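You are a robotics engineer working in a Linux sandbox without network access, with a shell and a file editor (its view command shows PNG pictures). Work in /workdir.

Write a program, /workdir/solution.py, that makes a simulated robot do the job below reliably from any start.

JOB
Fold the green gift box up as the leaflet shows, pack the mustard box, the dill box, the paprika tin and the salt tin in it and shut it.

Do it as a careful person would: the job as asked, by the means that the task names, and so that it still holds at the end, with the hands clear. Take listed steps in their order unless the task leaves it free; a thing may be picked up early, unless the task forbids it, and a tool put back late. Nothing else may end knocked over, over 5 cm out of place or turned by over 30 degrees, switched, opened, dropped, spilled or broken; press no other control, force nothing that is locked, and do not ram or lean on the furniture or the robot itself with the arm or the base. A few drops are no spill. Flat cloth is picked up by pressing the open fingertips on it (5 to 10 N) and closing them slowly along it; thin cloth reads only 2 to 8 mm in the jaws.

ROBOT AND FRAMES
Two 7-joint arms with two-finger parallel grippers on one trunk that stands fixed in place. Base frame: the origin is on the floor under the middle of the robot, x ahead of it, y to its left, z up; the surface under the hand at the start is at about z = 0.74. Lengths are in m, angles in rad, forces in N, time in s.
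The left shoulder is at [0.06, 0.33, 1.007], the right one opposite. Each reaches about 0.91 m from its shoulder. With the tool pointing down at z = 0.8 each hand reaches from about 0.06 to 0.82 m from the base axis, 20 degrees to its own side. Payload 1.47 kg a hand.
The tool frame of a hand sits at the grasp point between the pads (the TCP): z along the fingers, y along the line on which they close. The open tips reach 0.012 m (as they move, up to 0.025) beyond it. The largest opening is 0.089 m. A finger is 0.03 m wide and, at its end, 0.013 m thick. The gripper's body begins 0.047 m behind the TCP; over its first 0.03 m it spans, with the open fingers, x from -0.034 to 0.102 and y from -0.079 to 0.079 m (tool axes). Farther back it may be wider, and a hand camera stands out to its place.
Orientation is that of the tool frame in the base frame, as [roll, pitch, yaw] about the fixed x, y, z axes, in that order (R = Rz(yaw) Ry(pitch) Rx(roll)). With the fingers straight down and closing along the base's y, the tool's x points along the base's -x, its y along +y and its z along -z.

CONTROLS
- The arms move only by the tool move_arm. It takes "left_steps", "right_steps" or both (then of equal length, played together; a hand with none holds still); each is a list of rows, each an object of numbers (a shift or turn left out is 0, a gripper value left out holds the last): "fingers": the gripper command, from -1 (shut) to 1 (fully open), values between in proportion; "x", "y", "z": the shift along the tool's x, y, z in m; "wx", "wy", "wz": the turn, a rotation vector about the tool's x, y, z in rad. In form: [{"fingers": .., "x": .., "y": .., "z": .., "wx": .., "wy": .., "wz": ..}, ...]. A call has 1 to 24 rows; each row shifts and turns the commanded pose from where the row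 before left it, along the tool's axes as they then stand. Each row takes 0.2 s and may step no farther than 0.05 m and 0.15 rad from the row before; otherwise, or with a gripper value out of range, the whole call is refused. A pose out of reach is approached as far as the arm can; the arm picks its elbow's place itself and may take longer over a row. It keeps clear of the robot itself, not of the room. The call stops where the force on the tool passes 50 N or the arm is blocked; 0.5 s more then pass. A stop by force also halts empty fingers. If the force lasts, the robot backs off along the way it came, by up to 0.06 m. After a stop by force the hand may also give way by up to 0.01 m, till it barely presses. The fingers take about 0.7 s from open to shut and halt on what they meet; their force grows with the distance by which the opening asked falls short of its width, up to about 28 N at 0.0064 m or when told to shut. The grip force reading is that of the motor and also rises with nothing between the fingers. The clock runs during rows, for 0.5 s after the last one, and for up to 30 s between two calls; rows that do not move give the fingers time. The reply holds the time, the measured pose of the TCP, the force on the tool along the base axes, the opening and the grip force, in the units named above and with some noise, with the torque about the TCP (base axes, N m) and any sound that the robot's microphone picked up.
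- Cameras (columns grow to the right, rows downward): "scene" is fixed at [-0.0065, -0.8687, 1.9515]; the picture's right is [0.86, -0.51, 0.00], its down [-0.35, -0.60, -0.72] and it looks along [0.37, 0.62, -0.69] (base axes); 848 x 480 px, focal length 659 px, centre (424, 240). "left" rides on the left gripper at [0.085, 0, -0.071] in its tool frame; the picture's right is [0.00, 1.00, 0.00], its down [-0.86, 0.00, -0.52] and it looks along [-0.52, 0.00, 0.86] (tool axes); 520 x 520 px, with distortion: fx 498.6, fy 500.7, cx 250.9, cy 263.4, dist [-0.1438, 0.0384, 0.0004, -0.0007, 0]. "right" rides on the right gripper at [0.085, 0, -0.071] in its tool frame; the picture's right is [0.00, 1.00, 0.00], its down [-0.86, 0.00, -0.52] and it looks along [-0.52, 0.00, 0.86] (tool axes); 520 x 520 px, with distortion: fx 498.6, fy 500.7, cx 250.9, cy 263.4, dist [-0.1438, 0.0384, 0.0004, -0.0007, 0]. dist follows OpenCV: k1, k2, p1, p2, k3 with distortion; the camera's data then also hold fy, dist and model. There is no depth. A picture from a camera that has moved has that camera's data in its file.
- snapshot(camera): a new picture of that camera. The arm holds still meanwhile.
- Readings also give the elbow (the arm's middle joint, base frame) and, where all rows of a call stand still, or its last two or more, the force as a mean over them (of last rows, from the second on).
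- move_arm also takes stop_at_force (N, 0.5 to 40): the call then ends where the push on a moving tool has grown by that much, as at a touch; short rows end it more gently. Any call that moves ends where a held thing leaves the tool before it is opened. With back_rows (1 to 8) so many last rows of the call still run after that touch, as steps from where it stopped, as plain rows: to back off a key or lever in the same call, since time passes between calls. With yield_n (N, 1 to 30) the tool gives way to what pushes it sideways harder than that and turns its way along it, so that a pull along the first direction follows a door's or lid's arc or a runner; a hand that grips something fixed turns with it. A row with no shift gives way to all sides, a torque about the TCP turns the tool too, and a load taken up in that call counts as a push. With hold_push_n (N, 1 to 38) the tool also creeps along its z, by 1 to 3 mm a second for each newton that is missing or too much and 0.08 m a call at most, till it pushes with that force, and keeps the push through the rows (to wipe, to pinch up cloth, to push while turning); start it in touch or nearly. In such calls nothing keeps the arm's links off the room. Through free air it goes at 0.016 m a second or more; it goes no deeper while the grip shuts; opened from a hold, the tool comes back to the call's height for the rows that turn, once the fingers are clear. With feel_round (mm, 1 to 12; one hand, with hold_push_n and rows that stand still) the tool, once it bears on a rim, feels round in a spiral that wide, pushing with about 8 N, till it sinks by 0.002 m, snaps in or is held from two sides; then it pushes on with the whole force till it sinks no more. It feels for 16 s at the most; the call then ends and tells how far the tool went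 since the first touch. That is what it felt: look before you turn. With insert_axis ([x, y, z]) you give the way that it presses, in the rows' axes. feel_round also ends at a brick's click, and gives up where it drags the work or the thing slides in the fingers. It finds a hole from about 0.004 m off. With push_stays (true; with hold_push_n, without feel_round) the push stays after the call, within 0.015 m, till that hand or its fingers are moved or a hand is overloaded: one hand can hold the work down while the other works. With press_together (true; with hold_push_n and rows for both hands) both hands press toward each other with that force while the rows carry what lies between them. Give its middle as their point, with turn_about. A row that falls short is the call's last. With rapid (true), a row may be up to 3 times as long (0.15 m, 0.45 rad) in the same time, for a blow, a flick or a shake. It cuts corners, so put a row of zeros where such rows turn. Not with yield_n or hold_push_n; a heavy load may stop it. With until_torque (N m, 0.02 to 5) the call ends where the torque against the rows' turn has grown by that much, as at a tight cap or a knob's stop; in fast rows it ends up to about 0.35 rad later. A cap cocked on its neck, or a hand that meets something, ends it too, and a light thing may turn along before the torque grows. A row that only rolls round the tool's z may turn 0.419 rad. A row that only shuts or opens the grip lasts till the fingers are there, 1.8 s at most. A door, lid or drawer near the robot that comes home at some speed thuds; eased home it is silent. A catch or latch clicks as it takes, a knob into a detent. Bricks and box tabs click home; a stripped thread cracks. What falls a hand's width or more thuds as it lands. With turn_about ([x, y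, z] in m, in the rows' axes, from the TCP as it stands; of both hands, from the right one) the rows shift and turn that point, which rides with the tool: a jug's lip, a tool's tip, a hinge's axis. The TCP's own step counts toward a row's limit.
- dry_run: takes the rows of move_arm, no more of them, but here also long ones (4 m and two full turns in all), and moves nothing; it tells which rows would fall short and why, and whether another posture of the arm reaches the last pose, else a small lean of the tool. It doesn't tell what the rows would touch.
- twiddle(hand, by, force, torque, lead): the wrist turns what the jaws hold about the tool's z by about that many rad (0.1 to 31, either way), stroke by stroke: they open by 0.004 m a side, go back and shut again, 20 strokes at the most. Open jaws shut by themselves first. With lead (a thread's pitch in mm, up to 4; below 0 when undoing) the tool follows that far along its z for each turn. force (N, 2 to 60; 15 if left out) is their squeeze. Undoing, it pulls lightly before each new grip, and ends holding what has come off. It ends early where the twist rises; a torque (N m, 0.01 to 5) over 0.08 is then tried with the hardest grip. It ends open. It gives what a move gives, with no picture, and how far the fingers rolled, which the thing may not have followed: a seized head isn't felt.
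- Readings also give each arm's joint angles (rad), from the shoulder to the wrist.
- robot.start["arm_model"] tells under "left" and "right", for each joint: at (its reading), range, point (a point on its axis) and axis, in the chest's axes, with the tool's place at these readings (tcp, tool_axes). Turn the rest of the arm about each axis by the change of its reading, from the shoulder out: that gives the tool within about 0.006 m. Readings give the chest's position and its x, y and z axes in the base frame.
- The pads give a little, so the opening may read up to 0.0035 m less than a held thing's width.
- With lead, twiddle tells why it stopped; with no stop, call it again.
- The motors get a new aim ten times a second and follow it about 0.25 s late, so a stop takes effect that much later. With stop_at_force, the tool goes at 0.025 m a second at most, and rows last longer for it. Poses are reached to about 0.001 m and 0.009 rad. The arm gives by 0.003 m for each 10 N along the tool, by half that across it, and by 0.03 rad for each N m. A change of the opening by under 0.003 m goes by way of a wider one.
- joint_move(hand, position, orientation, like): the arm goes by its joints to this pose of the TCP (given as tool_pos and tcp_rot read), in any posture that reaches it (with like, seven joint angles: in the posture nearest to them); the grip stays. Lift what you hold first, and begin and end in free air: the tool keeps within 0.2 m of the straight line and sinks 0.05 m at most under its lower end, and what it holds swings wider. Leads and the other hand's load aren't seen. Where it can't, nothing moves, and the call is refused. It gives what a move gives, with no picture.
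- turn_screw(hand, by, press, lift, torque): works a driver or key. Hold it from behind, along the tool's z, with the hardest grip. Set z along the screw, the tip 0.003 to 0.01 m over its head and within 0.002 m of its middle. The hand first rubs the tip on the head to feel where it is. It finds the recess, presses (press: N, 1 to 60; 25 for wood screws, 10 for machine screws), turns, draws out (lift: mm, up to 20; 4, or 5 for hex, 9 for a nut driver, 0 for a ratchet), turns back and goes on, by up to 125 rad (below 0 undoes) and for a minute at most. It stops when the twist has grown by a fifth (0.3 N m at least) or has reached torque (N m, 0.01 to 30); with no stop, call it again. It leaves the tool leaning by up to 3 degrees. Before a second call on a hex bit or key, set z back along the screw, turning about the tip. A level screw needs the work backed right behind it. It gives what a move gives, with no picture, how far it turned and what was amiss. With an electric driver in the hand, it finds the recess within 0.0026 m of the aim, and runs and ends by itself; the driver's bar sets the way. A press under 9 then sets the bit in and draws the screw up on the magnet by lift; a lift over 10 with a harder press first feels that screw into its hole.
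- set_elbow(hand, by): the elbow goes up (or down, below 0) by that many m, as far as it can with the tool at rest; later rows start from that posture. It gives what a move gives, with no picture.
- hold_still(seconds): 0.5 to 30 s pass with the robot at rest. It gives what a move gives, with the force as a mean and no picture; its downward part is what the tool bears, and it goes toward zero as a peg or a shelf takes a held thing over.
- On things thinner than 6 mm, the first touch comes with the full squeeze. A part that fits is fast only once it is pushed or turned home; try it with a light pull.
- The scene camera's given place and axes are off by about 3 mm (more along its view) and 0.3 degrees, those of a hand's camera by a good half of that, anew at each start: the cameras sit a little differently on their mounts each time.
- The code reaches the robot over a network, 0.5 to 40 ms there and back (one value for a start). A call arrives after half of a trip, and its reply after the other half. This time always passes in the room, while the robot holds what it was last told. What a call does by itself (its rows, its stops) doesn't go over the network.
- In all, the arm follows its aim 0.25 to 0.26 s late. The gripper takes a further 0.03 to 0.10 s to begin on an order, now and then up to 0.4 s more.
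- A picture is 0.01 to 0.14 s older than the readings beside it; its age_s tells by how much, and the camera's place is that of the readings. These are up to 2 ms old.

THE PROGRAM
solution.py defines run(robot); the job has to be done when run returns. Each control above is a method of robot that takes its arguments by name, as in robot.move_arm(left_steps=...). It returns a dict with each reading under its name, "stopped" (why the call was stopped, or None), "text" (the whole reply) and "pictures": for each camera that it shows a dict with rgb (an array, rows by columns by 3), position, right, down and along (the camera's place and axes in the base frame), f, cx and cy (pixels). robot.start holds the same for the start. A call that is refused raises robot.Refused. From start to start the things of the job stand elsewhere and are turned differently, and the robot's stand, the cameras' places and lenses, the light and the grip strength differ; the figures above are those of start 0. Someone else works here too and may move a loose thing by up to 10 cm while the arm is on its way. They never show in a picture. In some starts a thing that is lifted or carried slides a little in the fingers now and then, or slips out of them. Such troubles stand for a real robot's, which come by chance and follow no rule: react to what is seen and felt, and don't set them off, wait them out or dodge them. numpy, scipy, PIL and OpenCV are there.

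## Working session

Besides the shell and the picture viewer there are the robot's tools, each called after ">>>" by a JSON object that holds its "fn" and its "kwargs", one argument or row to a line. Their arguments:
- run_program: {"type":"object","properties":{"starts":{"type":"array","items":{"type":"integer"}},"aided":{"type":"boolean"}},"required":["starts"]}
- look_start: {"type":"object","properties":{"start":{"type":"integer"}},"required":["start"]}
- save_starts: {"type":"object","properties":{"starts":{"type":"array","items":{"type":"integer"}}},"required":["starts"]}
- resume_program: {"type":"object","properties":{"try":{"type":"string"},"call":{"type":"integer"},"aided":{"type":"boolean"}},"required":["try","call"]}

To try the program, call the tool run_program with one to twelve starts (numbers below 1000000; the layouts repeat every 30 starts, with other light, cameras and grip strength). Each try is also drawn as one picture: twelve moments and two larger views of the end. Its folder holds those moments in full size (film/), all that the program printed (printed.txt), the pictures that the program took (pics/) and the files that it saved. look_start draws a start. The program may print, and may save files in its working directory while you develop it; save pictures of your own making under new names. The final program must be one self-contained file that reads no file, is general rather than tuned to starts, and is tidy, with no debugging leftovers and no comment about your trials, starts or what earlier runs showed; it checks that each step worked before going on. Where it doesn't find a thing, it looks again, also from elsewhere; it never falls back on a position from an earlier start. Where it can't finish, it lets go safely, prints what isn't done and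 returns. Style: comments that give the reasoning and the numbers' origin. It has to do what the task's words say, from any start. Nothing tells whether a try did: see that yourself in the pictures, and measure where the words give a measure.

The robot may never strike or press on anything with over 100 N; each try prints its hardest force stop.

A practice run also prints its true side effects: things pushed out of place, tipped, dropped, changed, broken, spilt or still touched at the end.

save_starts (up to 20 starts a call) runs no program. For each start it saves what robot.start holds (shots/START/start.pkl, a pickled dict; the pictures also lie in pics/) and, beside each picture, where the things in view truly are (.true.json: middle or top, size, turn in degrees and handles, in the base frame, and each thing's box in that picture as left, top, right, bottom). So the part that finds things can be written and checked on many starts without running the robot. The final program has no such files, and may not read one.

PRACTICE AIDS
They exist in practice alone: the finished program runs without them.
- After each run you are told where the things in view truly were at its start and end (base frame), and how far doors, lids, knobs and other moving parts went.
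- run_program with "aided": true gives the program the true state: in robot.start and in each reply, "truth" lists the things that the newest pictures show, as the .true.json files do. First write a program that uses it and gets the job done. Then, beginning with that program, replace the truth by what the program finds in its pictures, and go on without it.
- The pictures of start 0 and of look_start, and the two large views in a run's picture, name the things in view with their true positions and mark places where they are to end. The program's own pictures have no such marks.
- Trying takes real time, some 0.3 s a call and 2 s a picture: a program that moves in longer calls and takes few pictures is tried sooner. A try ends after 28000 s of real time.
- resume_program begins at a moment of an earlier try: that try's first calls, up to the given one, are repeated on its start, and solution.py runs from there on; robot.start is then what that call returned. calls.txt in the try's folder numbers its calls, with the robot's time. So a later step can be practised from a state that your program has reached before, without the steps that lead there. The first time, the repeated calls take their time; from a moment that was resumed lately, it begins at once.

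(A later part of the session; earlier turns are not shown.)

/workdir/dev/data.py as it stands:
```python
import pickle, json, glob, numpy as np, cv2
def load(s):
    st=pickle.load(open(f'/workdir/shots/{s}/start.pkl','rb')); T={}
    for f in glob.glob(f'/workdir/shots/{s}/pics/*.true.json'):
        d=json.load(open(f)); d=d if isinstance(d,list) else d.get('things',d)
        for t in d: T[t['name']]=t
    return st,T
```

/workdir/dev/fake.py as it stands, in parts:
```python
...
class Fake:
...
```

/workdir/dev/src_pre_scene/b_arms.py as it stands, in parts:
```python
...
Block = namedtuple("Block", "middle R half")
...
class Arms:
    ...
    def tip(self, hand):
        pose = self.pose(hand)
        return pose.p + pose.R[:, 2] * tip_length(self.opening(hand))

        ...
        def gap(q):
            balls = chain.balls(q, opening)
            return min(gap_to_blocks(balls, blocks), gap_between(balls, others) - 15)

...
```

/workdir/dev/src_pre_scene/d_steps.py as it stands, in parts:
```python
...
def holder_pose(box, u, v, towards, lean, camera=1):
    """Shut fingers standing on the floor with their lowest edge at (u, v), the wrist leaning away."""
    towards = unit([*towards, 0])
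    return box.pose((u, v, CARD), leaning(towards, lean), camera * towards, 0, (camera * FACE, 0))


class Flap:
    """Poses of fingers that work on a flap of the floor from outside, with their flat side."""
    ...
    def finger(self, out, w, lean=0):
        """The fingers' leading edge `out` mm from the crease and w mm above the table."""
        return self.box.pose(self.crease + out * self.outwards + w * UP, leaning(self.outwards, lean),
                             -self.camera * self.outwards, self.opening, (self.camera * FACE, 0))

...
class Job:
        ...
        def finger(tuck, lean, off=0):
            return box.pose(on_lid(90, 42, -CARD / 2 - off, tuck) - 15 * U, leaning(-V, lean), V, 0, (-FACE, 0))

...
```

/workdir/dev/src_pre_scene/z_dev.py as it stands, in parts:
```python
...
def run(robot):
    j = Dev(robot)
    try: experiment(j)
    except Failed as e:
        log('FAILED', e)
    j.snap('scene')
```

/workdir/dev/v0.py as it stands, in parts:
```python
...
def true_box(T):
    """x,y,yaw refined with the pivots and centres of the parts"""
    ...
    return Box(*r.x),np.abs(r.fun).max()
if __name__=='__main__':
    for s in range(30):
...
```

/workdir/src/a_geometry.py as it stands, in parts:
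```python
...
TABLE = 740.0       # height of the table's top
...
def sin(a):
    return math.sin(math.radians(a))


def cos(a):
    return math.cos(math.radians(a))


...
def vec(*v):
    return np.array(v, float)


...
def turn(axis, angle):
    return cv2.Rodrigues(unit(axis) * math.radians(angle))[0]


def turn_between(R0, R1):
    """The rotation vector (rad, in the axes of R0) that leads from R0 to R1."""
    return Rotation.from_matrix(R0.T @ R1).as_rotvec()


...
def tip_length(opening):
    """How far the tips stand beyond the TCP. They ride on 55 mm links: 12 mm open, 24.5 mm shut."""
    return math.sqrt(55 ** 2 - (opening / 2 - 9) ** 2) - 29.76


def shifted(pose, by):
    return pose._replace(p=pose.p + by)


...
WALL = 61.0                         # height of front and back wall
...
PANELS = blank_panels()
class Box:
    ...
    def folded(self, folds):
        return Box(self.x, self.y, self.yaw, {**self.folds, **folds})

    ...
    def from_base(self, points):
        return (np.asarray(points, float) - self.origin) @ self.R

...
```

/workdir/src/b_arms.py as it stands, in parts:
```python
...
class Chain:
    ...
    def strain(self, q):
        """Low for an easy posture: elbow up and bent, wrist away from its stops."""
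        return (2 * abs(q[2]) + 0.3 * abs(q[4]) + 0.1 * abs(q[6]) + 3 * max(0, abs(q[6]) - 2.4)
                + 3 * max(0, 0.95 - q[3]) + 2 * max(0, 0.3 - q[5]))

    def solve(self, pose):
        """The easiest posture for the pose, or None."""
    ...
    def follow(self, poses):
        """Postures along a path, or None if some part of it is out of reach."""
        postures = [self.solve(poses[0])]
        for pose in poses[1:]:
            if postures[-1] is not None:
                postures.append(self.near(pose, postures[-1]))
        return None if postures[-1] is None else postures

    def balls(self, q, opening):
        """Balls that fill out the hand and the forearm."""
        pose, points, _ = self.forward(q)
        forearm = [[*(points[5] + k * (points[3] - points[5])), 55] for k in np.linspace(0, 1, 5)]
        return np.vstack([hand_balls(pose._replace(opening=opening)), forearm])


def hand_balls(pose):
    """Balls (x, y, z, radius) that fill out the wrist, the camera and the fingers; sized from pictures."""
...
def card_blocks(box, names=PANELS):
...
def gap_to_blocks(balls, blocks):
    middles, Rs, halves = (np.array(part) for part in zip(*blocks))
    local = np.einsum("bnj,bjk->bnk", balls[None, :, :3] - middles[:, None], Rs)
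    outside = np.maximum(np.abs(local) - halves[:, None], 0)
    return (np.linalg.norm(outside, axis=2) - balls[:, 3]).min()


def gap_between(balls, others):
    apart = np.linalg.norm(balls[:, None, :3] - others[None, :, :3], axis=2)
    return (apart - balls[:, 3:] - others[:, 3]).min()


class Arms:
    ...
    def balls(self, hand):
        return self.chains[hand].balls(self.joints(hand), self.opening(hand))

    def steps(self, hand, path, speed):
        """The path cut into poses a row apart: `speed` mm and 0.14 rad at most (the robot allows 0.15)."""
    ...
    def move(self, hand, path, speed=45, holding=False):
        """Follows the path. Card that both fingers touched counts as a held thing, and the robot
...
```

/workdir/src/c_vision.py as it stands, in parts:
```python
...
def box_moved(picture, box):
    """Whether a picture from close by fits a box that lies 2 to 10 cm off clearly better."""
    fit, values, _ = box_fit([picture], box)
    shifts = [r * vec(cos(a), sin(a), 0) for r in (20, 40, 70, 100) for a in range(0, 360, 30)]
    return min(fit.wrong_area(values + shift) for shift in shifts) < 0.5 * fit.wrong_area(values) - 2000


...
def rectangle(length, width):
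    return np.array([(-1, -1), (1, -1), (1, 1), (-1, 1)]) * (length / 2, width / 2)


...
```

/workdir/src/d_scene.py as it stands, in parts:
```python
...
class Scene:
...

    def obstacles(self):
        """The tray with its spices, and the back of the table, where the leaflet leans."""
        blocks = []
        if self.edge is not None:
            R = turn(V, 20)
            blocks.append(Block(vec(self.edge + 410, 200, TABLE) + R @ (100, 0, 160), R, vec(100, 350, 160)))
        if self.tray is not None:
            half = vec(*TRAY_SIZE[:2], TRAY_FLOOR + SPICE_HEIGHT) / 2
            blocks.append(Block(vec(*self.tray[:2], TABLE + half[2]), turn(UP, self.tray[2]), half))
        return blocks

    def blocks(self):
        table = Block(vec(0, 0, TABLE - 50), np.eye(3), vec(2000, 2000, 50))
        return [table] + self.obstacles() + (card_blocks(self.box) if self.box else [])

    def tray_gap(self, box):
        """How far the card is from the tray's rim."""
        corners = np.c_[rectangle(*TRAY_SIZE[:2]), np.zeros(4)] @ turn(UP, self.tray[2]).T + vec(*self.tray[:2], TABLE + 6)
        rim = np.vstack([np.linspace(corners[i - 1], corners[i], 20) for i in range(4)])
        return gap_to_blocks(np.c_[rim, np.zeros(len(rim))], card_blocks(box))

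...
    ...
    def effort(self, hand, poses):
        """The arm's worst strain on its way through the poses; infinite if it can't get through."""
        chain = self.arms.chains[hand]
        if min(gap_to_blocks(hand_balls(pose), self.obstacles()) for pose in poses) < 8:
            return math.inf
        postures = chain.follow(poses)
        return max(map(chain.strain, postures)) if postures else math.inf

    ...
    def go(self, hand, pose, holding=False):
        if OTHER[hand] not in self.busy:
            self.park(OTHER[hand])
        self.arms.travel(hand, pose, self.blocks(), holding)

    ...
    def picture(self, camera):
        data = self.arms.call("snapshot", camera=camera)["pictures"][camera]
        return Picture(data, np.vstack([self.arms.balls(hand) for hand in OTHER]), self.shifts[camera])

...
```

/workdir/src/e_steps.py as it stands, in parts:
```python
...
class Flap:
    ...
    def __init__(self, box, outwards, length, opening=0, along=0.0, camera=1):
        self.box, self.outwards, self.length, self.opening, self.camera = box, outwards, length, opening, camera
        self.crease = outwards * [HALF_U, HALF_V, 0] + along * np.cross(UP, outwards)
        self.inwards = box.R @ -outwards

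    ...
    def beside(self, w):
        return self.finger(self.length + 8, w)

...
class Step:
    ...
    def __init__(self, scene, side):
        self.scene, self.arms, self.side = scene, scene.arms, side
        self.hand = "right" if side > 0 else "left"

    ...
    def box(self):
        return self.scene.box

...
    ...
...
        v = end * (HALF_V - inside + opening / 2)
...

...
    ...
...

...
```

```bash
        arms, flap = self.arms, self.flap(self.box)
        self.hold_down(self.holder(self.box), 20)
        self.scene.reach("left", flap.beside(12))
        self.get_under(flap, 4)
        arms.move("left", [flap.on(195, a, 55) for a in range(15, 96, 10)], 25)
        arms.move("left", [flap.on(200, a, 55) for a in (80, 65, 50, 38)] + [flap.on(260, 38, 55)], 35)
        self.expect({"back": 40})
        self.scene.busy.discard("left")
        self.scene.let_go()


class CreaseBack(Step):
    """The hand takes the lid and folds the back wall far forward with it. The lid is kept upright
    meanwhile, so it leans back afterwards and leaves the box open."""

    name = "crease the back wall"
    yaws = LiftBack.yaws
    drift = 26              # the box is drawn forward this far, or wall and lid would lock against each other
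    margin = 15 + drift
    least = {"back": 80}
    disturbed = ("lid", ("back ear", -1), ("back ear", 1))
    tilt = 30

    def grip(self, box, wall, lid, ahead=0, opening=0):
        """The fingers over the tuck flap and on to the lid, for these slopes of back wall and lid."""
        out, w = on_arc(WALL, wall)
        along = vec(0, cos(lid), sin(lid))
        # The gripper's body begins 47 mm behind the TCP; it stays 4 mm off the tuck's edge.
        point = vec(0, HALF_V + out - ahead, w) + along * (LID + TUCK - 43)
        return Pose(box.to_base(point), box.R @ axes(-along, U), opening)

    def paths(self, box):
        return [("left", [backed(self.grip(box, 40, 40), 70), self.grip(box, 125, 130, 24), self.grip(box, 158, 95, 26)])]

    def act(self):
        arms, box, wall = self.arms, self.box, self.box.folds["back"]
        lid = wall + box.folds.get("lid", 0)

        def walk(*way):
            arms.move("left", [self.grip(box, *place) for place in way], 15, holding=True)

        self.scene.reach("left", self.grip(box, wall, lid, opening=70), 70)
        self.pinch("left")
        walk(*np.linspace((wall, lid), (90, 90), 5)[1:])
        walk((102, 108, 12), (115, 122, 20), (125, 130, 24), (133, 128, 26))
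        walk((141, 115, 26), (150, 102, 26), (158, 95, 26))
        self.scene.box = box.at(*box.to_base(-self.drift * V)[:2], box.yaw)
        self.press_down_to(shifted(self.grip(box, 159, 95, 26), -4 * UP), 32)
        walk(*((wall, lid, self.drift) for wall, lid in ((148, 95), (135, 95), (120, 90), (105, 82), (94, 72))))
        arms.grip("left", 89)
        self.scene.withdraw("left")
        self.scene.box = box.at(*box.to_base(-14 * V)[:2], box.yaw)
        self.expect({"back": 92, "lid": -32, ("back ear", -1): -42, ("back ear", 1): -42})


class FoldEars(Step):
    """The hand comes from the side. One finger sweeps the ear in and on towards its wall, while the
    other backs that wall from outside."""

    def __init__(self, scene, side):
        super().__init__(scene, side)
        self.name = f"fold in the {self.hand} ears"
        self.least = {("front ear", side): 55, ("back ear", side): 55}

    def pose(self, box, end, u, inside, opening=38):
        """Astride the plane of the front (end -1) or back wall (end 1), the inner pad `inside` mm within it."""
        v = end * (HALF_V - inside + opening / 2)
        return box.pose((self.side * u, v, 22), leaning(self.side * U, 62), UP, opening)

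    def paths(self, box):
        poses = [backed(self.pose(box, -1, 124, -58), 45), self.pose(box, -1, 70, 28),
                 backed(self.pose(box, 1, 124, -58), 45), self.pose(box, 1, 70, 28)]
        return [(OTHER[self.hand], [self.floor_holder(box)]), (self.hand, poses)]

    def act(self):
        arms, hand = self.arms, self.hand
        self.hold_down(self.floor_holder(self.box), 22)
        for end, wall in ((-1, "front"), (1, "back")):
            def way(*places):
                return [self.pose(self.box, end, *place) for place in places]

            start = self.pose(self.box, end, 124, -58)
            if hand in self.scene.busy:
                arms.move(hand, [backed(start, 45), start], 30)
            else:
                self.scene.reach(hand, start, 45)
            arms.move(hand, way((124, -42), (132, -28), (138, -12), (138, 10), (128, 24), (112, 30),
                                (95, 30), (70, 28), (70, 23, 29), (70, 17.5, 19)), 8)
            arms.wait(2.5)
            arms.move(hand, way((112, 17.5, 19)), 12)
            self.expect({(wall + " ear", self.side): 87})
            # That has dragged the wall outwards, where the ear's corner would block the side wall: it is nudged back.
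            arms.move(hand, way((115, -25, 19), (85, -25, 19), (85, -12, 19)), 15)
            arms.move(hand, way((85, -6, 19)) * 3, 3)
            arms.move(hand, way((85, -20, 19)) + [backed(self.pose(self.box, end, 124, -20, 19), 45)], 20)
        self.scene.busy.discard(hand)


class LiftSide(Step):
    def __init__(self, scene, side):
        super().__init__(scene, side)
        self.name = f"lift the {self.hand} side wall"
        self.least = {("outer", side): 30}

    def flap(self, box):
        return Flap(box, self.side * U, FLAP_U + 3 - HALF_U, 46)      # its tabs stand out by 3 mm

    def paths(self, box):
        flap = self.flap(box)
        return [(OTHER[self.hand], [self.floor_holder(box)]),
                (self.hand, [flap.beside(0), flap.on(100, 15, 55), flap.on(100, 94, 55), flap.on(160, 38, 55)])]

    def act(self):
        arms, hand, flap = self.arms, self.hand, self.flap(self.box)
        self.hold_down(self.floor_holder(self.box), 22)
        self.scene.reach(hand, flap.beside(12))
        self.get_under(flap, 5)
        arms.move(hand, [flap.on(100, a, 55) for a in (25, 38, 50, 62, 74, 85, 94)], 12)
        arms.move(hand, [flap.on(100, a, 55) for a in (75, 55, 38)] + [flap.on(160, 38, 55)], 25)
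        self.expect({("outer", self.side): 50})
        self.scene.busy.discard(hand)


class RollSide(Step):
    """One finger pushes the flap over the ears and down inside, while the other backs the outer
    wall; then they pinch the two walls together and the tabs click into the floor."""

    def __init__(self, scene, side):
        super().__init__(scene, side)
        self.name = f"roll the {self.hand} side wall over the ears"
        self.least = {("outer", side): 80, ("strip", side): 60, ("inner", side): 60}

    def pose(self, box, u, w, lean=20, opening=56):
        """Astride the side wall, with the edge of the inner pad at (u, w); v keeps the camera off the lid."""
        across = self.side * U * cos(lean) - UP * sin(lean)
        return box.pose(vec(self.side * u, -22, w) + across * opening / 2, leaning(self.side * U, lean), V, opening)

    def paths(self, box):
        poses = [backed(self.pose(box, 215, 78), 60), self.pose(box, 48, 58, 17, 59), self.pose(box, 90, 27, -2, 11),
                 self.pose(box, 93, 110, 0, 0)]
        return [(OTHER[self.hand], [self.floor_holder(box)]), (self.hand, poses)]

    def act(self):
        arms, hand, box, clicks = self.arms, self.hand, self.box, self.arms.clicks
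        self.hold_down(self.floor_holder(box), 22)
        self.scene.reach(hand, self.pose(box, 215, 78), 60)
        over = [(160, 85), (108, 88), (72, 92), (54, 80), (48, 65, 20, 62)]
        arms.move(hand, [self.pose(box, *place) for place in over], 10)
        # The inner pad follows the inner wall's arc, as a finger that slid along it would curl.
        down = [(48, 58, 17, 59), (49, 51, 14, 55), (52, 43, 10, 51), (57, 35, 7, 46), (63, 29, 3, 40), (70, 24, 0, 33),
                (76, 22, -1, 27), (82, 23, -2, 21), (86, 25, -2, 16), (90, 27, -2, 11), (90, 27, -2, 11)]
        poses = [self.pose(box, *place) for place in down]
        # The fingers answer a row sooner than the arm does.
        arms.move(hand, [pose._replace(opening=last.opening) for pose, last in zip(poses, poses[:1] + poses)], 15)
        arms.grip(hand, 0)
        arms.grip(hand, 50)
        self.expect(dict.fromkeys(self.least, 90))
        self.scene.withdraw(hand, 70)
        if arms.clicks == clicks and self.done():
            # The wall stands, but its tabs rest on the floor beside their slots: a push on its top sends them in.
            self.scene.reach(hand, self.pose(self.box, 93, 70, 0, 0))
            for newtons in (12, 20):
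                if arms.clicks == clicks:
                    arms.push(hand, [arms.aim[hand]] * 8, -UP, newtons)
            self.scene.withdraw(hand)


class Pack(Step):
    """The lid's wings will reach down along both sides, so the spices go in the middle: the two
    boxes side by side, and a tin on each."""

    # (lean, way of the camera in the box). With the camera towards the lid, the hand has to lean away from it.
    HOLDS = ((18, 1), (0, -1), (-12, -1), (28, 1))

    def __init__(self, scene, spice, side):
        super().__init__(scene, 1)
        self.name, self.spice_name, self.spice = f"pack the {spice}", spice, SPICES[spice]
        self.slot = vec(33 * side, 2, CARD + SPICE_HEIGHT * (1.5 if self.spice.round else 0.5))
        # Down at the floor, the outer finger's knuckle clears the side wall only if the hand tilts inwards.
        self.inwards = 0 if self.spice.round else -12 * side

    def grip(self, middle, heading, lean, opening):
        """The fingers astride the spice with the camera towards the heading, their lowest corner 5 mm above
        its foot. They lean about the line on which they close, so the pads lie flat all the same."""
        x = vec(cos(heading), sin(heading), 0)
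        R = axes(leaning(-x, lean), x)
        tip = middle + UP * (5 - SPICE_HEIGHT / 2 + FACE * abs(sin(lean)))
        return Pose(tip - R[:, 2] * tip_length(self.spice.width), R, opening)

    def set_down(self, box, lean, camera):
        middle = box.to_base(self.slot)
        pose = self.grip(middle, box.yaw + 90 * camera, lean, self.spice.width)
        return swung(pose, pose.R.T @ (middle - pose.p), box.R @ V, self.inwards)

    def paths(self, box):
        pose = self.set_down(box, *self.HOLDS[0])
        return [("right", [pose, shifted(pose, 85 * UP)])]

    def plan(self):
        """The easiest way to take the spice such that it can be put down level: (pose, lean, camera)."""
        scene, chain = self.scene, self.arms.chains["right"]
        x, y, yaw = scene.spices[self.spice_name]
        ways = []
        for lean, camera in self.HOLDS:
            effort = scene.effort("right", [self.set_down(self.box, lean, camera)])
            for heading in range(0, 360, 20) if self.spice.round else (yaw, yaw + 180):
                pose = self.grip(vec(x, y, SPICE_TOP - SPICE_HEIGHT / 2), heading, lean, self.spice.width + 18)
                gap = scene.finger_gap(pose, self.spice_name)
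                q = chain.solve(pose) if gap > -3 and effort < math.inf else None
                if q is not None:
                    ways.append((effort + chain.strain(q) + 0.1 * max(0, 6 - gap) + 0.01 * abs(lean), pose, lean, camera))
        if not ways:
            raise Failed(f"the {self.spice_name} cannot be got at")
        return min(ways, key=lambda way: way[0])[1:]

    def take(self):
        scene, arms, name = self.scene, self.arms, self.spice_name
        for _ in range(4):
            if name not in scene.spices:
                scene.find_spices([name], arms.tip("right")[:2])
            thought = scene.spices[name]
            pose, lean, camera = self.plan()
            scene.go("right", backed(pose, 65))
            # A last look from close by, as the spice may have been moved meanwhile.
            seen = search_spice(scene.picture("right"), self.spice, SPICE_TOP, thought, 25)
            if seen is None:
                del scene.spices[name]
                continue
            scene.spices[name] = seen
            if np.linalg.norm((seen - thought)[:2]) < 8 and (self.spice.round or abs(sin(seen[2] - thought[2])) < sin(8)):
                break
        else:
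            raise Failed(f"the {name} does not stay where it was seen")
        pose = shifted(pose, (seen - thought) * [1, 1, 0])
        if not self.spice.round:
            pose = swung(pose, vec(0, 0, tip_length(self.spice.width)), UP, wrap(2 * (seen[2] - thought[2])) / 2)
        scene.busy.add("right")
        arms.move("right", [backed(pose, 30)], 25)
        arms.move("right", [pose], 10)
        del scene.spices[name]
        if abs(arms.grip("right", 0) - self.spice.width) > 4:
            raise Failed(f"the {name} is not in the fingers")
        return lean, camera

    def act(self):
        scene, arms = self.scene, self.arms
        lean, camera = self.take()
        taken_at = arms.aim["right"]._replace(opening=0)
        pose = self.set_down(self.box, lean, camera)._replace(opening=0)
        above = shifted(pose, UP * (92 - self.slot[2]))       # its foot 19 mm above the walls
        arms.move("right", [shifted(taken_at, 40 * UP)], 20, holding=True)
        scene.go("right", above, holding=True)
        if box_moved(scene.picture("right"), self.box):
            scene.go("right", shifted(taken_at, 40 * UP), holding=True)
            self.put_down(taken_at)
            raise Failed("the box is no longer where it was")
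        self.put_down(pose)

    def put_down(self, pose):
        arms = self.arms
        arms.move("right", [shifted(pose, 12 * UP)], 20, holding=True)
        arms.touch("right", shifted(pose, -6 * UP))
        arms.grip("right", self.spice.width + 9)
        arms.move("right", [shifted(arms.aim["right"], by * UP) for by in (20, 85)], 20)
        self.scene.busy.discard("right")

    def done(self):
        picture = self.scene.survey("right")
        slot = self.box.to_base(self.slot)
        return search_spice(picture, self.spice, slot[2] + SPICE_HEIGHT / 2, slot, 12) is not None


def on_lid(slope, along, inside=0.0, tuck=None):
    """A point `along` the lid from its hinge or, with the tuck flap's angle, along that from its crease."""
    point = vec(0, HALF_V, CARD / 2 + WALL)
    if tuck is not None:
        point, slope = on_lid(slope, LID), slope + tuck
    return point + along * vec(0, cos(slope), sin(slope)) + inside * vec(0, -sin(slope), cos(slope))


class BendLidFlaps(Step):
    """The box is too light to be worked against, so one hand always holds the lid while the other bends."""

    name = "bend the lid's wings and tuck flap"
    yaws = (-90, -97, -83)
    least = {("wing", -1): 80, ("wing", 1): 80, "tuck": 40}
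    disturbed = ("lid",)
    tilt = 30

    def at_wing(self, box, side, slope, past, inside, opening):
        """The hand comes from the side, astride the lid's plane, its tips `past` mm beyond the wing's
        crease; the inner pad is `inside` mm before that plane."""
        along = vec(0, cos(slope), sin(slope))
        point = on_lid(slope, 66, inside - opening / 2) + side * U * (WING_U + past)
        return box.pose(point, -side * U * cos(15) - along * sin(15), -along, opening)

    def at_tuck(self, box, angle, off=0):
        """Shut fingers behind the tuck flap of the upright lid."""
        point = on_lid(90, 42, -CARD / 2 - off, angle) - 15 * U
        return box.pose(point, leaning(-V, 0.7 * max(0, angle - 70)), V, 0, (-FACE, 0))

    def paths(self, box):
        right = [backed(self.at_wing(box, 1, 58, -12, 30, 60), 75), self.at_wing(box, 1, 90, -25, 28, 38),
                 self.at_wing(box, 1, 130, -25, 5, 7), backed(self.at_wing(box, 1, 103, -25, 62, 89), 110)]
        left = [backed(self.at_wing(box, -1, 90, 38, -22, 38), 40), self.at_wing(box, -1, 90, -25, 28, 38)]
        return [("right", right), ("left", left), ("left", [backed(self.at_tuck(box, 0, 12), 50), self.at_tuck(box, 110)])]

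    def fold_wing(self, side):
        """Ends with wing and lid pinched together, so that this hand now holds the lid."""
        hand = "right" if side > 0 else "left"
        way = [(38, -22, 38), (38, 10, 38), (30, 24, 38), (15, 30, 38), (0, 30, 38), (-25, 28, 38), (-25, 23, 29),
               (-25, 17.5, 19), (-25, 9.5, 11)]
        poses = [self.at_wing(self.box, side, 90, *place) for place in way]
        self.scene.reach(hand, poses[0], 40)
        self.arms.move(hand, poses[1:], 8)
        self.arms.move(hand, [self.holding_lid(side, 90)] * 2)
        self.expect({("wing", side): 172})

    def holding_lid(self, side, slope):
        return self.at_wing(self.box, side, slope, -25, 5, 7)._replace(opening=0)

    def leave_lid(self, side, slope):
        """Only the inner finger opens, and far enough for the wing to spring back past it."""
        hand = "right" if side > 0 else "left"
        self.arms.move(hand, [self.at_wing(self.box, side, slope, -25, inside, opening)
                              for inside, opening in ((16, 20), (32, 42), (48, 66), (62, 89))], 20)
        self.expect({("wing", side): 104})
        self.scene.withdraw(hand, 110)

    def act(self):
        scene, arms, box = self.scene, self.arms, self.box
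        wall = box.folds["back"]
        slope = wall + box.folds["lid"]
        scene.reach("right", self.at_wing(box, 1, slope, -12, 30, 60), 75)
        self.pinch("right")
        arms.move("right", [self.at_wing(box, 1, a, -12, 0, 0) for a in np.linspace(slope, 90, 5)], 15, holding=True)
        self.expect({"lid": 90 - wall})
        self.fold_wing(-1)
        arms.grip("right", 38)
        scene.withdraw("right", 85)
        self.fold_wing(1)
        self.leave_lid(-1, 90)
        # The tuck flap is bent no further than needed: its spring against the front wall keeps the lid shut.
        scene.reach("left", self.at_tuck(box, 0, 12))
        arms.move("left", [self.at_tuck(box, a) for a in range(0, 111, 10)], 10)
        arms.wait(4)
        arms.move("left", [self.at_tuck(box, a) for a in (90, 70, 50, 35)], 20)
        self.expect({"tuck": 60})
        scene.withdraw("left", 90)
        scene.park("left")
        # A bow forward takes the backward set out of the lid's hinge.
        arms.move("right", [self.holding_lid(1, a) for a in range(90, 131, 10)], 15, holding=True)
        arms.wait(4)
        arms.move("right", [self.holding_lid(1, a) for a in (120, 110, 103)], 15, holding=True)
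        self.expect({"lid": 97 - wall})
        self.leave_lid(1, 103)


class ShutLid(Step):
    """The front finger curls the tuck flap in behind the front wall, and the back finger then presses
    the lid down. The other hand stands behind the box, which would else slide away."""

    name = "shut the lid"
    yaws = BendLidFlaps.yaws
    least = {"lid": 84, "tuck": 80, ("wing", -1): 80, ("wing", 1): 80}
    tilt = 30

    def backstop(self, box, off=0):
        towards = U * cos(25) + V * sin(25)
        return box.pose((0, HALF_V + 2 + off, 40), leaning(towards, 45), np.cross(UP, towards), 0, (-FACE, 0))

    def astride(self, box, point, lean, opening, finger):
        """The fingers close along v and lean to the front; the edge of the front (-1) or back (1) pad is at the point."""
        across = V * cos(lean) + UP * sin(lean)
        return box.pose(point - finger * across * opening / 2, leaning(-V, lean), -U, opening)

    def on_tuck(self, box, slope, tuck, lean, off=0):
        return self.astride(box, on_lid(slope, 30, -CARD / 2 - off, tuck), lean, 56, -1)

    def on_top(self, box, slope, lean=0, opening=89):
        return self.astride(box, on_lid(slope, 62, -CARD / 2), lean, opening, 1)

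    def paths(self, box):
        left = [backed(self.on_tuck(box, 97, 60, 0, 12), 50), self.on_tuck(box, 158, 113, 25), self.on_top(box, 180)]
        return [("right", [backed(self.backstop(box, 8), 50), self.backstop(box)]), ("left", left)]

    def act(self):
        scene, arms, box = self.scene, self.arms, self.box
        slope, tuck = box.folds["back"] + box.folds["lid"], box.folds["tuck"]
        scene.reach("right", self.backstop(box, 8))
        arms.move("right", [self.backstop(box)])
        scene.reach("left", self.on_tuck(box, slope, tuck, 0, 12))
        way = ((slope + 3, tuck + 3, 0), (120, 78, 0), (128, 87, 4), (135, 97, 8), (141, 107, 14), (146, 116, 20),
               (150, 120, 25), (154, 118, 25), (158, 113, 25))
        arms.move("left", [self.on_tuck(box, *place) for place in way], 7)
        way = ((158, 22, 56), (159, 14, 68), (160, 6, 80), (163,), (169,), (175,))
        arms.move("left", [self.on_top(box, *place) for place in way], 8)
        arms.touch("left", self.on_top(box, 184), 6)
        self.expect({"lid": 90, "tuck": 89})
        scene.withdraw("left", 80)
        arms.move("right", [backed(self.backstop(box, 15), 60)])
        scene.busy.discard("right")
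E
cat > src/f_job.py <<'E'


# ---------------------------------------------------------------------------
# The job: each step is given a place where both hands can do it, is done, is
# checked, and is tried again if need be.
# ---------------------------------------------------------------------------

def best_place(scene, steps):
    """The box at the place that suits the first step, and as many as may be of those after it."""
    def suited(box):
        return len(list(itertools.takewhile(lambda step: step.suits(box, EASY, 10), steps)))

    # The box stays near the table's edge and in the middle between the arms, as far as the tray allows.
    yaws = steps[0].yaws
    places = sorted(itertools.product((95, 75), range(60, 400, 20), yaws),
                    key=lambda place: abs(place[1] - 140) + 6 * abs(place[2] - yaws[0]) - 2 * place[0])
    boxes = [scene.box.at(scene.edge + x, y, scene.box.yaw + wrap(yaw - scene.box.yaw)) for x, y, yaw in places]
    best, most = None, 0
    for box in boxes:
        count = suited(box)
        if count > most:
            best, most = box, count
        if most == len(steps):
            break
    best = best or next((box for box in boxes if steps[0].suits(box, DOABLE, 5)), None)
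    if best is None:
        raise Failed("there is no place on the table where the hands can do it")
    return best


def way_round_tray(scene, goal):
    """The box at short intervals on its way to the goal. It is turned as far to the left of the goal as needed."""
    least = min(12, scene.tray_gap(scene.box) - 1)
    for y in np.arange(goal.y, 460, 20):
        way = [scene.box]
        for place in (vec(goal.x, y, scene.box.yaw), vec(goal.x, y, goal.yaw), vec(goal.x, goal.y, goal.yaw)):
            start = vec(way[-1].x, way[-1].y, way[-1].yaw)
            n = math.ceil(max(abs(place[2] - start[2]) / 6, np.linalg.norm((place - start)[:2]) / 20))
            way += [goal.at(*between) for between in np.linspace(start, place, n + 1)[1:]]
        if min(map(scene.tray_gap, way)) >= least:
            return way
    raise Failed("there is no way for the box past the tray")


def slide_box(scene, steps):
    """Takes the box by its front wall and slides it to a place that suits the next steps."""
    def grips(camera):
        return [box.pose((0, -HALF_V, 30), -UP, camera * U, 0) for box in way]

    scene.let_go()
    way = way_round_tray(scene, best_place(scene, steps))
    effort, hand, camera = min((scene.effort(hand, grips(camera)), hand, camera) for hand in OTHER for camera in (-1, 1))
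    if effort == math.inf:
        raise Failed("neither hand can slide the box to its place")
    scene.reach(hand, grips(camera)[0]._replace(opening=45), 60)
    steps[0].pinch(hand)
    scene.arms.move(hand, grips(camera), holding=True)
    scene.box = way[-1]
    scene.arms.grip(hand, 45)
    scene.withdraw(hand)
    scene.survey(hand)


def carry_out(scene, steps):
    """Does the first of the steps."""
    step, trouble = steps[0], None
    for _ in range(4):
        try:
            if not step.suits(scene.box, DOABLE, 0):
                slide_box(scene, steps)
            step.act()
            trouble = Failed("it did not come out as it should")
        except Failed as failure:
            trouble = failure
            scene.let_go()
        if step.done():
            return
    raise trouble


def run(robot):
    scene = Scene(robot)
    steps = [RaiseFront(scene, 1), LiftBack(scene, -1), CreaseBack(scene, -1), FoldEars(scene, -1), FoldEars(scene, 1),
             LiftSide(scene, 1), RollSide(scene, 1), LiftSide(scene, -1), RollSide(scene, -1),
             *(Pack(scene, name, side) for name, side in zip(SPICES, (-1, 1, -1, 1))),
             BendLidFlaps(scene, 1), ShutLid(scene, -1)]
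    try:
        scene.find_blank()
        scene.find_tray()
        while steps:
            carry_out(scene, steps)
            steps.pop(0)
        print("The box is folded, packed and shut.")
    except (Failed, robot.Refused) as trouble:
        print(f"Stopped, as {trouble}. Not done: {', '.join(step.name for step in steps)}.")
    try:
        scene.let_go()
        for hand in OTHER:
            scene.park(hand)
    except (Failed, robot.Refused) as trouble:
        print(f"The hands are not quite out of the way, as {trouble}.")
E
python - <<'E'
p='/workdir/src/a_geometry.py'; s=open(p).read()
s=s.replace("import itertools\n","import functools\nimport itertools\n")
s=s.replace('UP = np.array([0.0, 0.0, 1.0])\n','U, V, UP = np.eye(3)\n')
open(p,'w').write(s)
p='/workdir/src/b_arms.py'; s=open(p).read()
s=s.replace('''class Chain:''','''EASY, DOABLE = 0.9, 1.4     # strains of an arm: one to plan for, and one to put up with


class Chain:''')
open(p,'w').write(s)
p='/workdir/src/c_vision.py'; s=open(p).read()
s=s.replace('''    def silhouette(self, faces):''','''    def middle(self, z):
        """Where the line of sight meets a level plane."""
        return self.place + self.R[2] * (z - self.place[2]) / self.R[2, 2]

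    def silhouette(self, faces):''')
s=s.replace("SPICE_HEIGHT = 18.0\n","SPICE_HEIGHT = 18.0\nSPICE_TOP = TABLE + TRAY_FLOOR + SPICE_HEIGHT\n")
open(p,'w').write(s)
p='/workdir/src/d_scene.py'; s=open(p).read()
s=s.replace('''    def effort(self, hand, poses):''','''    def finger_gap(self, pose, name):
        """How far fingers that reach for a spice keep from the other spices, the tray's rim and the card."""
        R, (length, width, height) = turn(UP, self.tray[2]), TRAY_SIZE
        blocks = card_blocks(self.box, [panel for panel in PANELS if panel != "floor"])
        for s in (-1, 1):
            blocks += [Block(vec(*self.tray[:2], TABLE) + R @ (s * (length / 2 - 2), 0, 0), R, vec(2, width / 2, height)),
                       Block(vec(*self.tray[:2], TABLE) + R @ (0, s * (width / 2 - 2), 0), R, vec(length / 2, 2, height))]
        blocks += [Block(vec(x, y, SPICE_TOP), turn(UP, yaw), vec(*SPICES[other].outline.max(0), 0.1) + (0, 0, 0))
                   for other, (x, y, yaw) in self.spices.items() if other != name]
        return 0

    def effort(self, hand, poses):''')
open(p,'w').write(s)
E
```

```text
(no output)
```

```bash
cd /workdir && python - <<'E'
p='/workdir/src/d_scene.py'; s=open(p).read()
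a=s.index('    def obstacles(self):'); b=s.index('    def effort(self, hand, poses):')
s=s[:a]+'''    def obstacles(self):
        """The leaflet, which leans at the back of the table, and the tray with its spices."""
        blocks = []
        if self.edge is not None:
            R = turn(V, 20)
            blocks.append(Block(vec(self.edge + 410, 200, TABLE) + R @ (100, 0, 160), R, vec(100, 350, 160)))
        if self.tray is not None:
            half = vec(*TRAY_SIZE[:2], SPICE_TOP - TABLE) / 2
            blocks.append(Block(vec(*self.tray[:2], TABLE + half[2]), turn(UP, self.tray[2]), half))
        return blocks

    def blocks(self):
        table = Block(vec(0, 0, TABLE - 50), np.eye(3), vec(2000, 2000, 50))
        return [table] + self.obstacles() + (card_blocks(self.box) if self.box else [])

    def rim(self):
        """The tray's rim as a string of small balls."""
        corners = rectangle(*TRAY_SIZE[:2]) @ turn(UP, self.tray[2])[:2, :2].T + self.tray[:2]
        return np.array([(*point, TABLE + 8, 3) for i in range(4) for point in np.linspace(corners[i - 1], corners[i], 25)])

    def tray_gap(self, box):
        return gap_to_blocks(self.rim(), card_blocks(box))

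'''+s[b:]
open(p,'w').write(s)
p='/workdir/src/e_steps.py'; s=open(p).read()
s=s.replace('''    def plan(self):
        """The easiest way to take''','''    def gap(self, pose):
        """How far a hand that reaches for the spice keeps from all else."""
        scene, h, t = self.scene, pose.opening / 2, tip_length(pose.opening)
        tips = np.array([(*(pose.p + pose.R @ (x, s * (h + 6), t - 6)), 6) for x in (-9, 9) for s in (-1, 1)])
        spices = [Block(vec(x, y, TABLE), turn(UP, yaw), vec(*SPICES[name].outline.max(0), SPICE_TOP - TABLE))
                  for name, (x, y, yaw) in scene.spices.items() if name != self.spice_name]
        walls = card_blocks(self.box, [name for name in PANELS if name != "floor"])
        return min(gap_between(tips, scene.rim()), gap_to_blocks(tips, spices + walls),
                   gap_to_blocks(hand_balls(pose), walls + scene.obstacles()[:1]))

    def plan(self):
        """The easiest way to take''')
s=s.replace("gap = scene.finger_gap(pose, self.spice_name)","gap = self.gap(pose)")
s=s.replace('''        above = shifted(pose, UP * (92 - self.slot[2]))       # its foot 19 mm above the walls
        arms.move("right", [shifted(taken_at, 40 * UP)], 20, holding=True)
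        scene.go("right", above, holding=True)
        if box_moved(scene.picture("right"), self.box):
            scene.go("right", shifted(taken_at, 40 * UP), holding=True)
''','''        # It is carried with its foot just 15 mm above the walls, so that it would not fall far.
        lifted = shifted(taken_at, 75 * UP)
        arms.move("right", [lifted], 20, holding=True)
        scene.go("right", shifted(pose, UP * (88 - self.slot[2])), holding=True)
        if box_moved(scene.picture("right"), self.box):
            scene.go("right", lifted, holding=True)
''')
open(p,'w').write(s)
import json
e=json.load(open('/workdir/dev/edges.json')); e['11']=382.; e['26']=382.; json.dump(e,open('/workdir/dev/edges.json','w'))
E
cat > dev/plan.py <<'E'
# runs the whole job on a kinematic stand-in (no vision, no physics): reach, collisions, number of carries
import sys,glob,json,time; sys.path.insert(0,'/workdir/dev')
import numpy as np
from fake import Fake
import v0
from data import load
def test(start,move=None,verbose=False):
    S={}
    for f in sorted(glob.glob('/workdir/src/[a-h]_*.py')): exec(compile(open(f).read(),f,'exec'),S)
    st,T=load(start); b,_=v0.true_box(T); f=Fake(S,start); f.hands=5
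    Scene,Arms,Box=S['Scene'],S['Arms'],S['Box']; out=[]
    sp={n:np.array([1000*T[n]['centre'][0],1000*T[n]['centre'][1],T[n]['yaw']]) for n in S['SPICES']}
    if move is not None: b=Box(b.x+move[0],b.y+move[1],b.yaw)
    Scene.picture=lambda s,c: type('P',(),{'middle':lambda s,z:np.zeros(3)})()
    S['box_moved']=lambda *a: False
    S['search_box']=lambda *a: Box(b.x,b.y,b.yaw)
    S['calibrated']=lambda p,c,box:(box,{})
    S['table_edge']=lambda p: json.load(open('/workdir/dev/edges.json'))[str(start)]
    S['measure_box']=lambda p,box,c: box
    names={id(v):k for k,v in S['SPICES'].items()}
    S['search_spice']=lambda p,spice,*a: sp[names[id(spice)]]
    S['search_tray']=lambda p,m: np.r_[m,sp['dill box'][2]-3]
    g=Arms.grip
    def grip(s,h,o):
        g(s,h,o); c=sys._getframe(1)
        return c.f_locals['self'].spice.width if c.f_code.co_name=='take' else 3
    Arms.grip=grip
    Arms.touch_=Arms.touch; Arms.touch=lambda s,*a: s.touch_(*a) or True
    bp=S['best_place']
    def best_place(scene,steps):
        t=time.time(); r=bp(scene,steps); out.append('%s@%.0f,%.0f,%.0f[%.0fs]'%(type(steps[0]).__name__[:6]+('%+d'%steps[0].side),r.x-scene.edge,r.y,r.yaw,time.time()-t)); return r
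    S['best_place']=best_place
    pl=S['RaiseFront'].plan
    def plan(s):
        t=time.time(); r=pl(s); z=-r[2].R[:,2]@s.box.R; tip=s.box.from_base(r[2].p+r[2].R[:,2]*24.5)
        out.append('%s a%.0f c%d H(%.0f,%.0f) az%.0f l%.0f c%d[%.0fs]'%(r[0][0],r[1].crease[0],r[1].camera,tip[0],tip[1],np.degrees(np.arctan2(z[1],z[0])),np.degrees(np.arccos(z[2])),np.sign(r[2].R[:,0]@(z*[1,1,0]@s.box.R.T)),time.time()-t)); return r
    S['RaiseFront'].plan=plan
    pp=S['Pack'].plan
    def pplan(s):
        r=pp(s); out.append('%s%d/g%.0f'%(s.spice_name[0],r[1],s.gap(r[0]))); return r
    S['Pack'].plan=pplan
    F=S['Failed']
    def init(s,m): Exception.__init__(s,m); ('come out' in m) or out.append('!!'+m)
    F.__init__=init
    S['print']=lambda m: out.append('' if 'folded, packed' in m else m[:90])
    t=time.time(); S['run'](f)
    print(start,'t%.0f cpu%.0f'%(f.r['t'],time.time()-t),' '.join(out),flush=True)
if __name__=='__main__':
    for a in sys.argv[1:]: test(int(a))
E
python - <<'E'
p='/workdir/dev/fake.py'; s=open(p).read()
s=s[:s.index("if __name__")]
open(p,'w').write(s)
E
export OMP_NUM_THREADS=1 OPENBLAS_NUM_THREADS=1; time python dev/plan.py 16 2>&1 | tail -30
```

```text
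Traceback (most recent call last):
  File "/workdir/dev/plan.py", line 49, in <module>
    for a in sys.argv[1:]: test(int(a))
                           ~~~~^^^^^^^^
  File "/workdir/dev/plan.py", line 46, in test
    t=time.time(); S['run'](f)
                   ~~~~~~~~^^^
  File "/workdir/src/f_job.py", line 91, in run
    carry_out(scene, steps)
    ~~~~~~~~~^^^^^^^^^^^^^^
  File "/workdir/src/f_job.py", line 76, in carry_out
    if step.done():
       ~~~~~~~~~^^
  File "/workdir/src/e_steps.py", line 72, in done
    return all(self.box.folds[crease] >= angle for crease, angle in self.least.items())
  File "/workdir/src/e_steps.py", line 72, in <genexpr>
    return all(self.box.folds[crease] >= angle for crease, angle in self.least.items())
               ~~~~~~~~~~~~~~^^^^^^^^
KeyError: 'front'
real	1m37.290s
user	1m31.739s
sys	0m0.386s
```

```bash
cd /workdir && export OMP_NUM_THREADS=1 OPENBLAS_NUM_THREADS=1; cat > /tmp/t1.py <<'E'
import sys,glob,time; sys.path.insert(0,'/workdir/dev')
from fake import Fake
S={}
for f in sorted(glob.glob('/workdir/src/[a-h]_*.py')): exec(compile(open(f).read(),f,'exec'),S)
globals().update(S)
f=Fake(S,16); sc=Scene(f); sc.box=box=Box(526,138,35.3); sc.edge=380; sc.tray=vec(643,-163,-44)
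flap=Flap(box,-V,WALL,0,40,-1); P=[flap.beside(0), flap.finger(0, 46), flap.finger(-62, 28), flap.finger(-62, 70)]
print([gap_to_blocks(hand_balls(p),sc.obstacles()) for p in P])
t=time.time();ch=sc.arms.chains['right']; qs=ch.follow(P); print(time.time()-t,[ch.strain(q) for q in qs])
W=np.vstack([ch.balls(q,0) for q in qs])
swept = [block for angle in (90, 120, 150) for block in card_blocks(box.folded({"front": angle}), ("front", ("front ear", -1), ("front ear", 1)))]
h=holder_pose(box,-40,35,(-0.5,1),25); ch=sc.arms.chains['left']; t=time.time(); q=ch.solve(h); print(time.time()-t,ch.strain(q),gap_to_blocks(hand_balls(h),swept),gap_between(W,ch.balls(q,0)))
print(sc.tray_gap(box))
E
python /tmp/t1.py
```

```text
[np.float64(41.4128928248515), np.float64(100.6377139191564), np.float64(124.53456181563288), np.float64(159.48901772603134)]
0.03724384307861328 [np.float64(0.16357853766775227), np.float64(0.17552454925741426), np.float64(0.18972877634919177), np.float64(0.25473559526889233)]
0.05778646469116211 2.904553021105069 16.377434244779845 4.615738566759518
44.595724065671284
```

```bash
cd /workdir && export OMP_NUM_THREADS=1 OPENBLAS_NUM_THREADS=1; python - <<'E'
p='/workdir/src/a_geometry.py'; s=open(p).read()
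s=s.replace("return Rotation.from_matrix(R0.T @ R1).as_rotvec()","return cv2.Rodrigues(R0.T @ R1)[0].ravel()")
open(p,'w').write(s)
E
cat >> /tmp/t1.py <<'E'
print(q.round(2))
import cProfile; cProfile.run('[ch.solve(h) for i in range(20)]',sort='tottime',filename='/tmp/prof')
import pstats; pstats.Stats('/tmp/prof').sort_stats('tottime').print_stats(6)
for along,cam in((40,-1),(60,-1),(25,-1),(40,1)):
  flap=Flap(box,-V,WALL,0,along,cam); W=np.vstack([hand_balls(p) for p in [flap.beside(0), flap.finger(0, 46), flap.finger(-62, 33), flap.finger(-62, 70)]])
  for hc in(1,-1):
    print('along',along,'cam',cam,'holder cam',hc,' az 60..180')
    for u,v in((0,35),(-20,35),(-40,35),(-60,25),(-60,35)):
        print((u,v),' | '.join(' '.join('%3.0f'%min(gap_between(W,B),gap_to_blocks(B,swept)+5) for az in(60,90,120,150,180) for B in [hand_balls(holder_pose(box,u,v,(cos(az),sin(az)),l,hc))]) for l in(20,30,40,50)))
E
python /tmp/t1.py | grep -v '^$' | cut -c1-150
```

```text
[np.float64(41.4128928248515), np.float64(100.6377139191564), np.float64(124.53456181563288), np.float64(159.48901772603134)]
0.027597427368164062 [np.float64(0.1635785376677693), np.float64(0.1755245492574144), np.float64(0.18972877634978566), np.float64(0.2547355952665794)]
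0.0443112850189209 2.904553021032001 16.377434244779845 4.615738566573121
44.595724065671284
[ 0.34  0.27 -0.02  2.62 -0.41 -0.19 -2.89]
Mon Dec 21 14:34:01 2026    /tmp/prof
         225443 function calls in 1.099 seconds
   Ordered by: internal time
   List reduced from 78 to 6 due to restriction <6>
   ncalls  tottime  percall  cumtime  percall filename:lineno(function)
     1280    0.287    0.000    0.440    0.000 /workdir/src/b_arms.py:23(forward)
    10240    0.173    0.000    0.173    0.000 {Rodrigues}
       40    0.166    0.004    1.096    0.027 /workdir/src/b_arms.py:33(near)
along 40 cam -1 holder cam 1  az 60..180
(0, 35) -32 -17 -16 -17 -26 | -13  -6  -1   2 -13 |  -6   8  18  18  -2 |  10  27  28  19   2
(-20, 35) -22 -10  -8  -5 -16 | -10  11  11   7  -3 |   6  22  25  19  10 |  17  29  28  20   2
(-40, 35)  -7  -7  -7  -5  -2 |  -0  15  16  13   8 |  13  26  25  22  10 |  24  29  28  22   2
(-60, 25) -11  -1  -4  -5  -2 |  -4  14  13  14  11 |   7  17  15  15   7 |  15  20  18  13   4
(-60, 35)  -4   5   3   3   7 |   5  23  22  23  15 |  17  26  25  22  10 |  25  29  28  22   4
along 40 cam -1 holder cam -1  az 60..180
(0, 35) -32 -24 -30 -28 -27 | -19 -27 -34 -32 -40 | -11 -14 -15 -16 -17 | -12  -3   4   8   2
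(-20, 35) -22 -24 -34 -27 -34 | -19 -23 -23 -23 -22 |   1  -1  -3  -3  -1 |   6  15  22  17   2
(-40, 35)  -7 -17 -24 -30 -23 |  -3 -20 -20 -12  -3 |   5   2   2   5   8 |  23  26  27  22   2
(-60, 25) -11   4 -21 -23  -9 |  -4  -4 -20 -19  -3 |   7   5   3   3   6 |  15  20  18  13   4
(-60, 35)  -4  -1 -29 -18  -6 |   5  -2 -15  -9   7 |  16  12  11  11  10 |  25  29  28  22   4
along 60 cam -1 holder cam 1  az 60..180
(0, 35) -22 -10  -8  -5 -16 | -10  11  11   7  -3 |   6  22  25  19  10 |  17  29  28  19   2
(-20, 35)  -7  -7  -7  -5  -2 |  -0  15  16  13   8 |  13  26  25  19  10 |  24  29  28  20   2
(-40, 35)  -4   5   3   3   7 |   5  23  22  20  15 |  17  26  25  22  10 |  25  29  28  22   2
(-60, 25)  -6  12  12  11  11 |   6  14  13  14  11 |  13  17  15  15   7 |  18  20  18  13   4
(-60, 35)   2  21  18  17  18 |  14  23  22  23  15 |  22  26  25  22  10 |  28  29  28  22   4
along 60 cam -1 holder cam -1  az 60..180
(0, 35) -22 -24 -34 -27 -34 | -19 -23 -23 -23 -22 |   1  -1  -3  -3  -1 |   6  15  22  17   2
(-20, 35)  -7 -17 -24 -30 -23 |  -3 -20 -20 -12  -3 |   5   2   2   5   8 |  23  26  27  20   2
(-40, 35)  -4  -1 -29 -18  -6 |   5  -2 -15  -9   7 |  16  12  11  11  10 |  25  29  28  22   2
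(-60, 25)  -6  12  -8 -31  -5 |   6  14  -1  -8   3 |  13  17  15  15   7 |  18  20  18  13   4
(-60, 35)   2  18 -12 -23   5 |  14  17   2  -1  11 |  22  26  25  22  10 |  28  29  28  22   4
along 25 cam -1 holder cam 1  az 60..180
(0, 35) -33 -22 -26 -29 -30 | -23 -18 -14 -11 -22 | -10  -1   7  11  -8 |  10  21  26  19   2
(-20, 35) -30 -14 -14 -13 -24 | -13  -2   4   7 -11 |  -3  11  23  19   1 |  11  29  28  20   2
(-40, 35) -18 -10  -9  -5 -12 |  -8  13  12   8   1 |   9  26  25  22  10 |  19  29  28  22   2
(-60, 25) -17 -13 -14 -13  -9 |  -5   8   9   8   4 |   5  17  15  15   7 |  15  20  18  13   4
(-60, 35)  -8  -4  -6  -3   1 |   3  17  18  16  11 |  15  26  25  22  10 |  25  29  28  22   4
along 25 cam -1 holder cam -1  az 60..180
(0, 35) -33 -30 -29 -32 -35 | -24 -36 -34 -34 -37 | -20 -24 -28 -31 -32 | -23 -15 -10  -6  -6
(-20, 35) -30 -21 -33 -27 -28 | -20 -23 -32 -28 -36 |  -8 -11 -12 -11 -12 |  -8   1   8  11   2
(-40, 35) -18 -24 -31 -28 -33 | -16 -25 -20 -21 -18 |   1   0   0   0   2 |  11  20  23  18   2
(-60, 25) -17 -10 -20 -33 -19 |  -5 -19 -31 -16  -7 |  -1  -5  -6  -4  -0 |  14  19  18  13   4
(-60, 35)  -8 -14 -28 -28 -19 |   1 -16 -21  -8  -0 |   7   4   4   6   9 |  23  28  28  22   4
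along 40 cam 1 holder cam 1  az 60..180
(0, 35) -54 -33 -17 -13 -26 | -46 -30  -3   5 -13 | -28 -12  11  18  -2 | -26  -2  23  19   2
(-20, 35) -34 -14  -8  -5 -16 | -37 -12  11   7  -3 | -30   0  25  19  10 | -12  16  28  20   2
(-40, 35) -14  -7  -7  -5  -2 | -22   6  16  13   8 | -20  15  25  22  10 |  -6  29  28  22   2
(-60, 25) -11  -1  -4  -5  -2 |  -7  14  13  14  11 |  -8  17  15  15   7 |  -0  20  18  13   4
(-60, 35)  -4   5   3   3   7 |  -4  17  22  23  15 |  -4  24  25  22  10 |   4  29  28  22   4
along 40 cam 1 holder cam -1  az 60..180
(0, 35) -54 -33 -30 -28 -26 | -46 -30 -34 -32 -24 | -28 -14 -15 -13 -10 | -22   4  10   8   2
(-20, 35) -34 -24 -34 -27 -21 | -37 -23 -23 -23 -12 | -30  -1  -3  -3  -1 |  -9  18  22  17   2
(-40, 35) -14 -17 -24 -30 -13 | -22 -20 -20 -12  -3 | -20   2   2   5   8 |  -6  26  27  22   2
(-60, 25) -11   4 -21 -23  -9 |  -7  -4 -20 -19  -3 |  -8   5   3   3   6 |  -0  20  18  13   4
(-60, 35)  -4  -1 -29 -18  -2 |  -4  -2 -15  -9   7 |  -4  12  11  11  10 |   4  29  28  22   4
```

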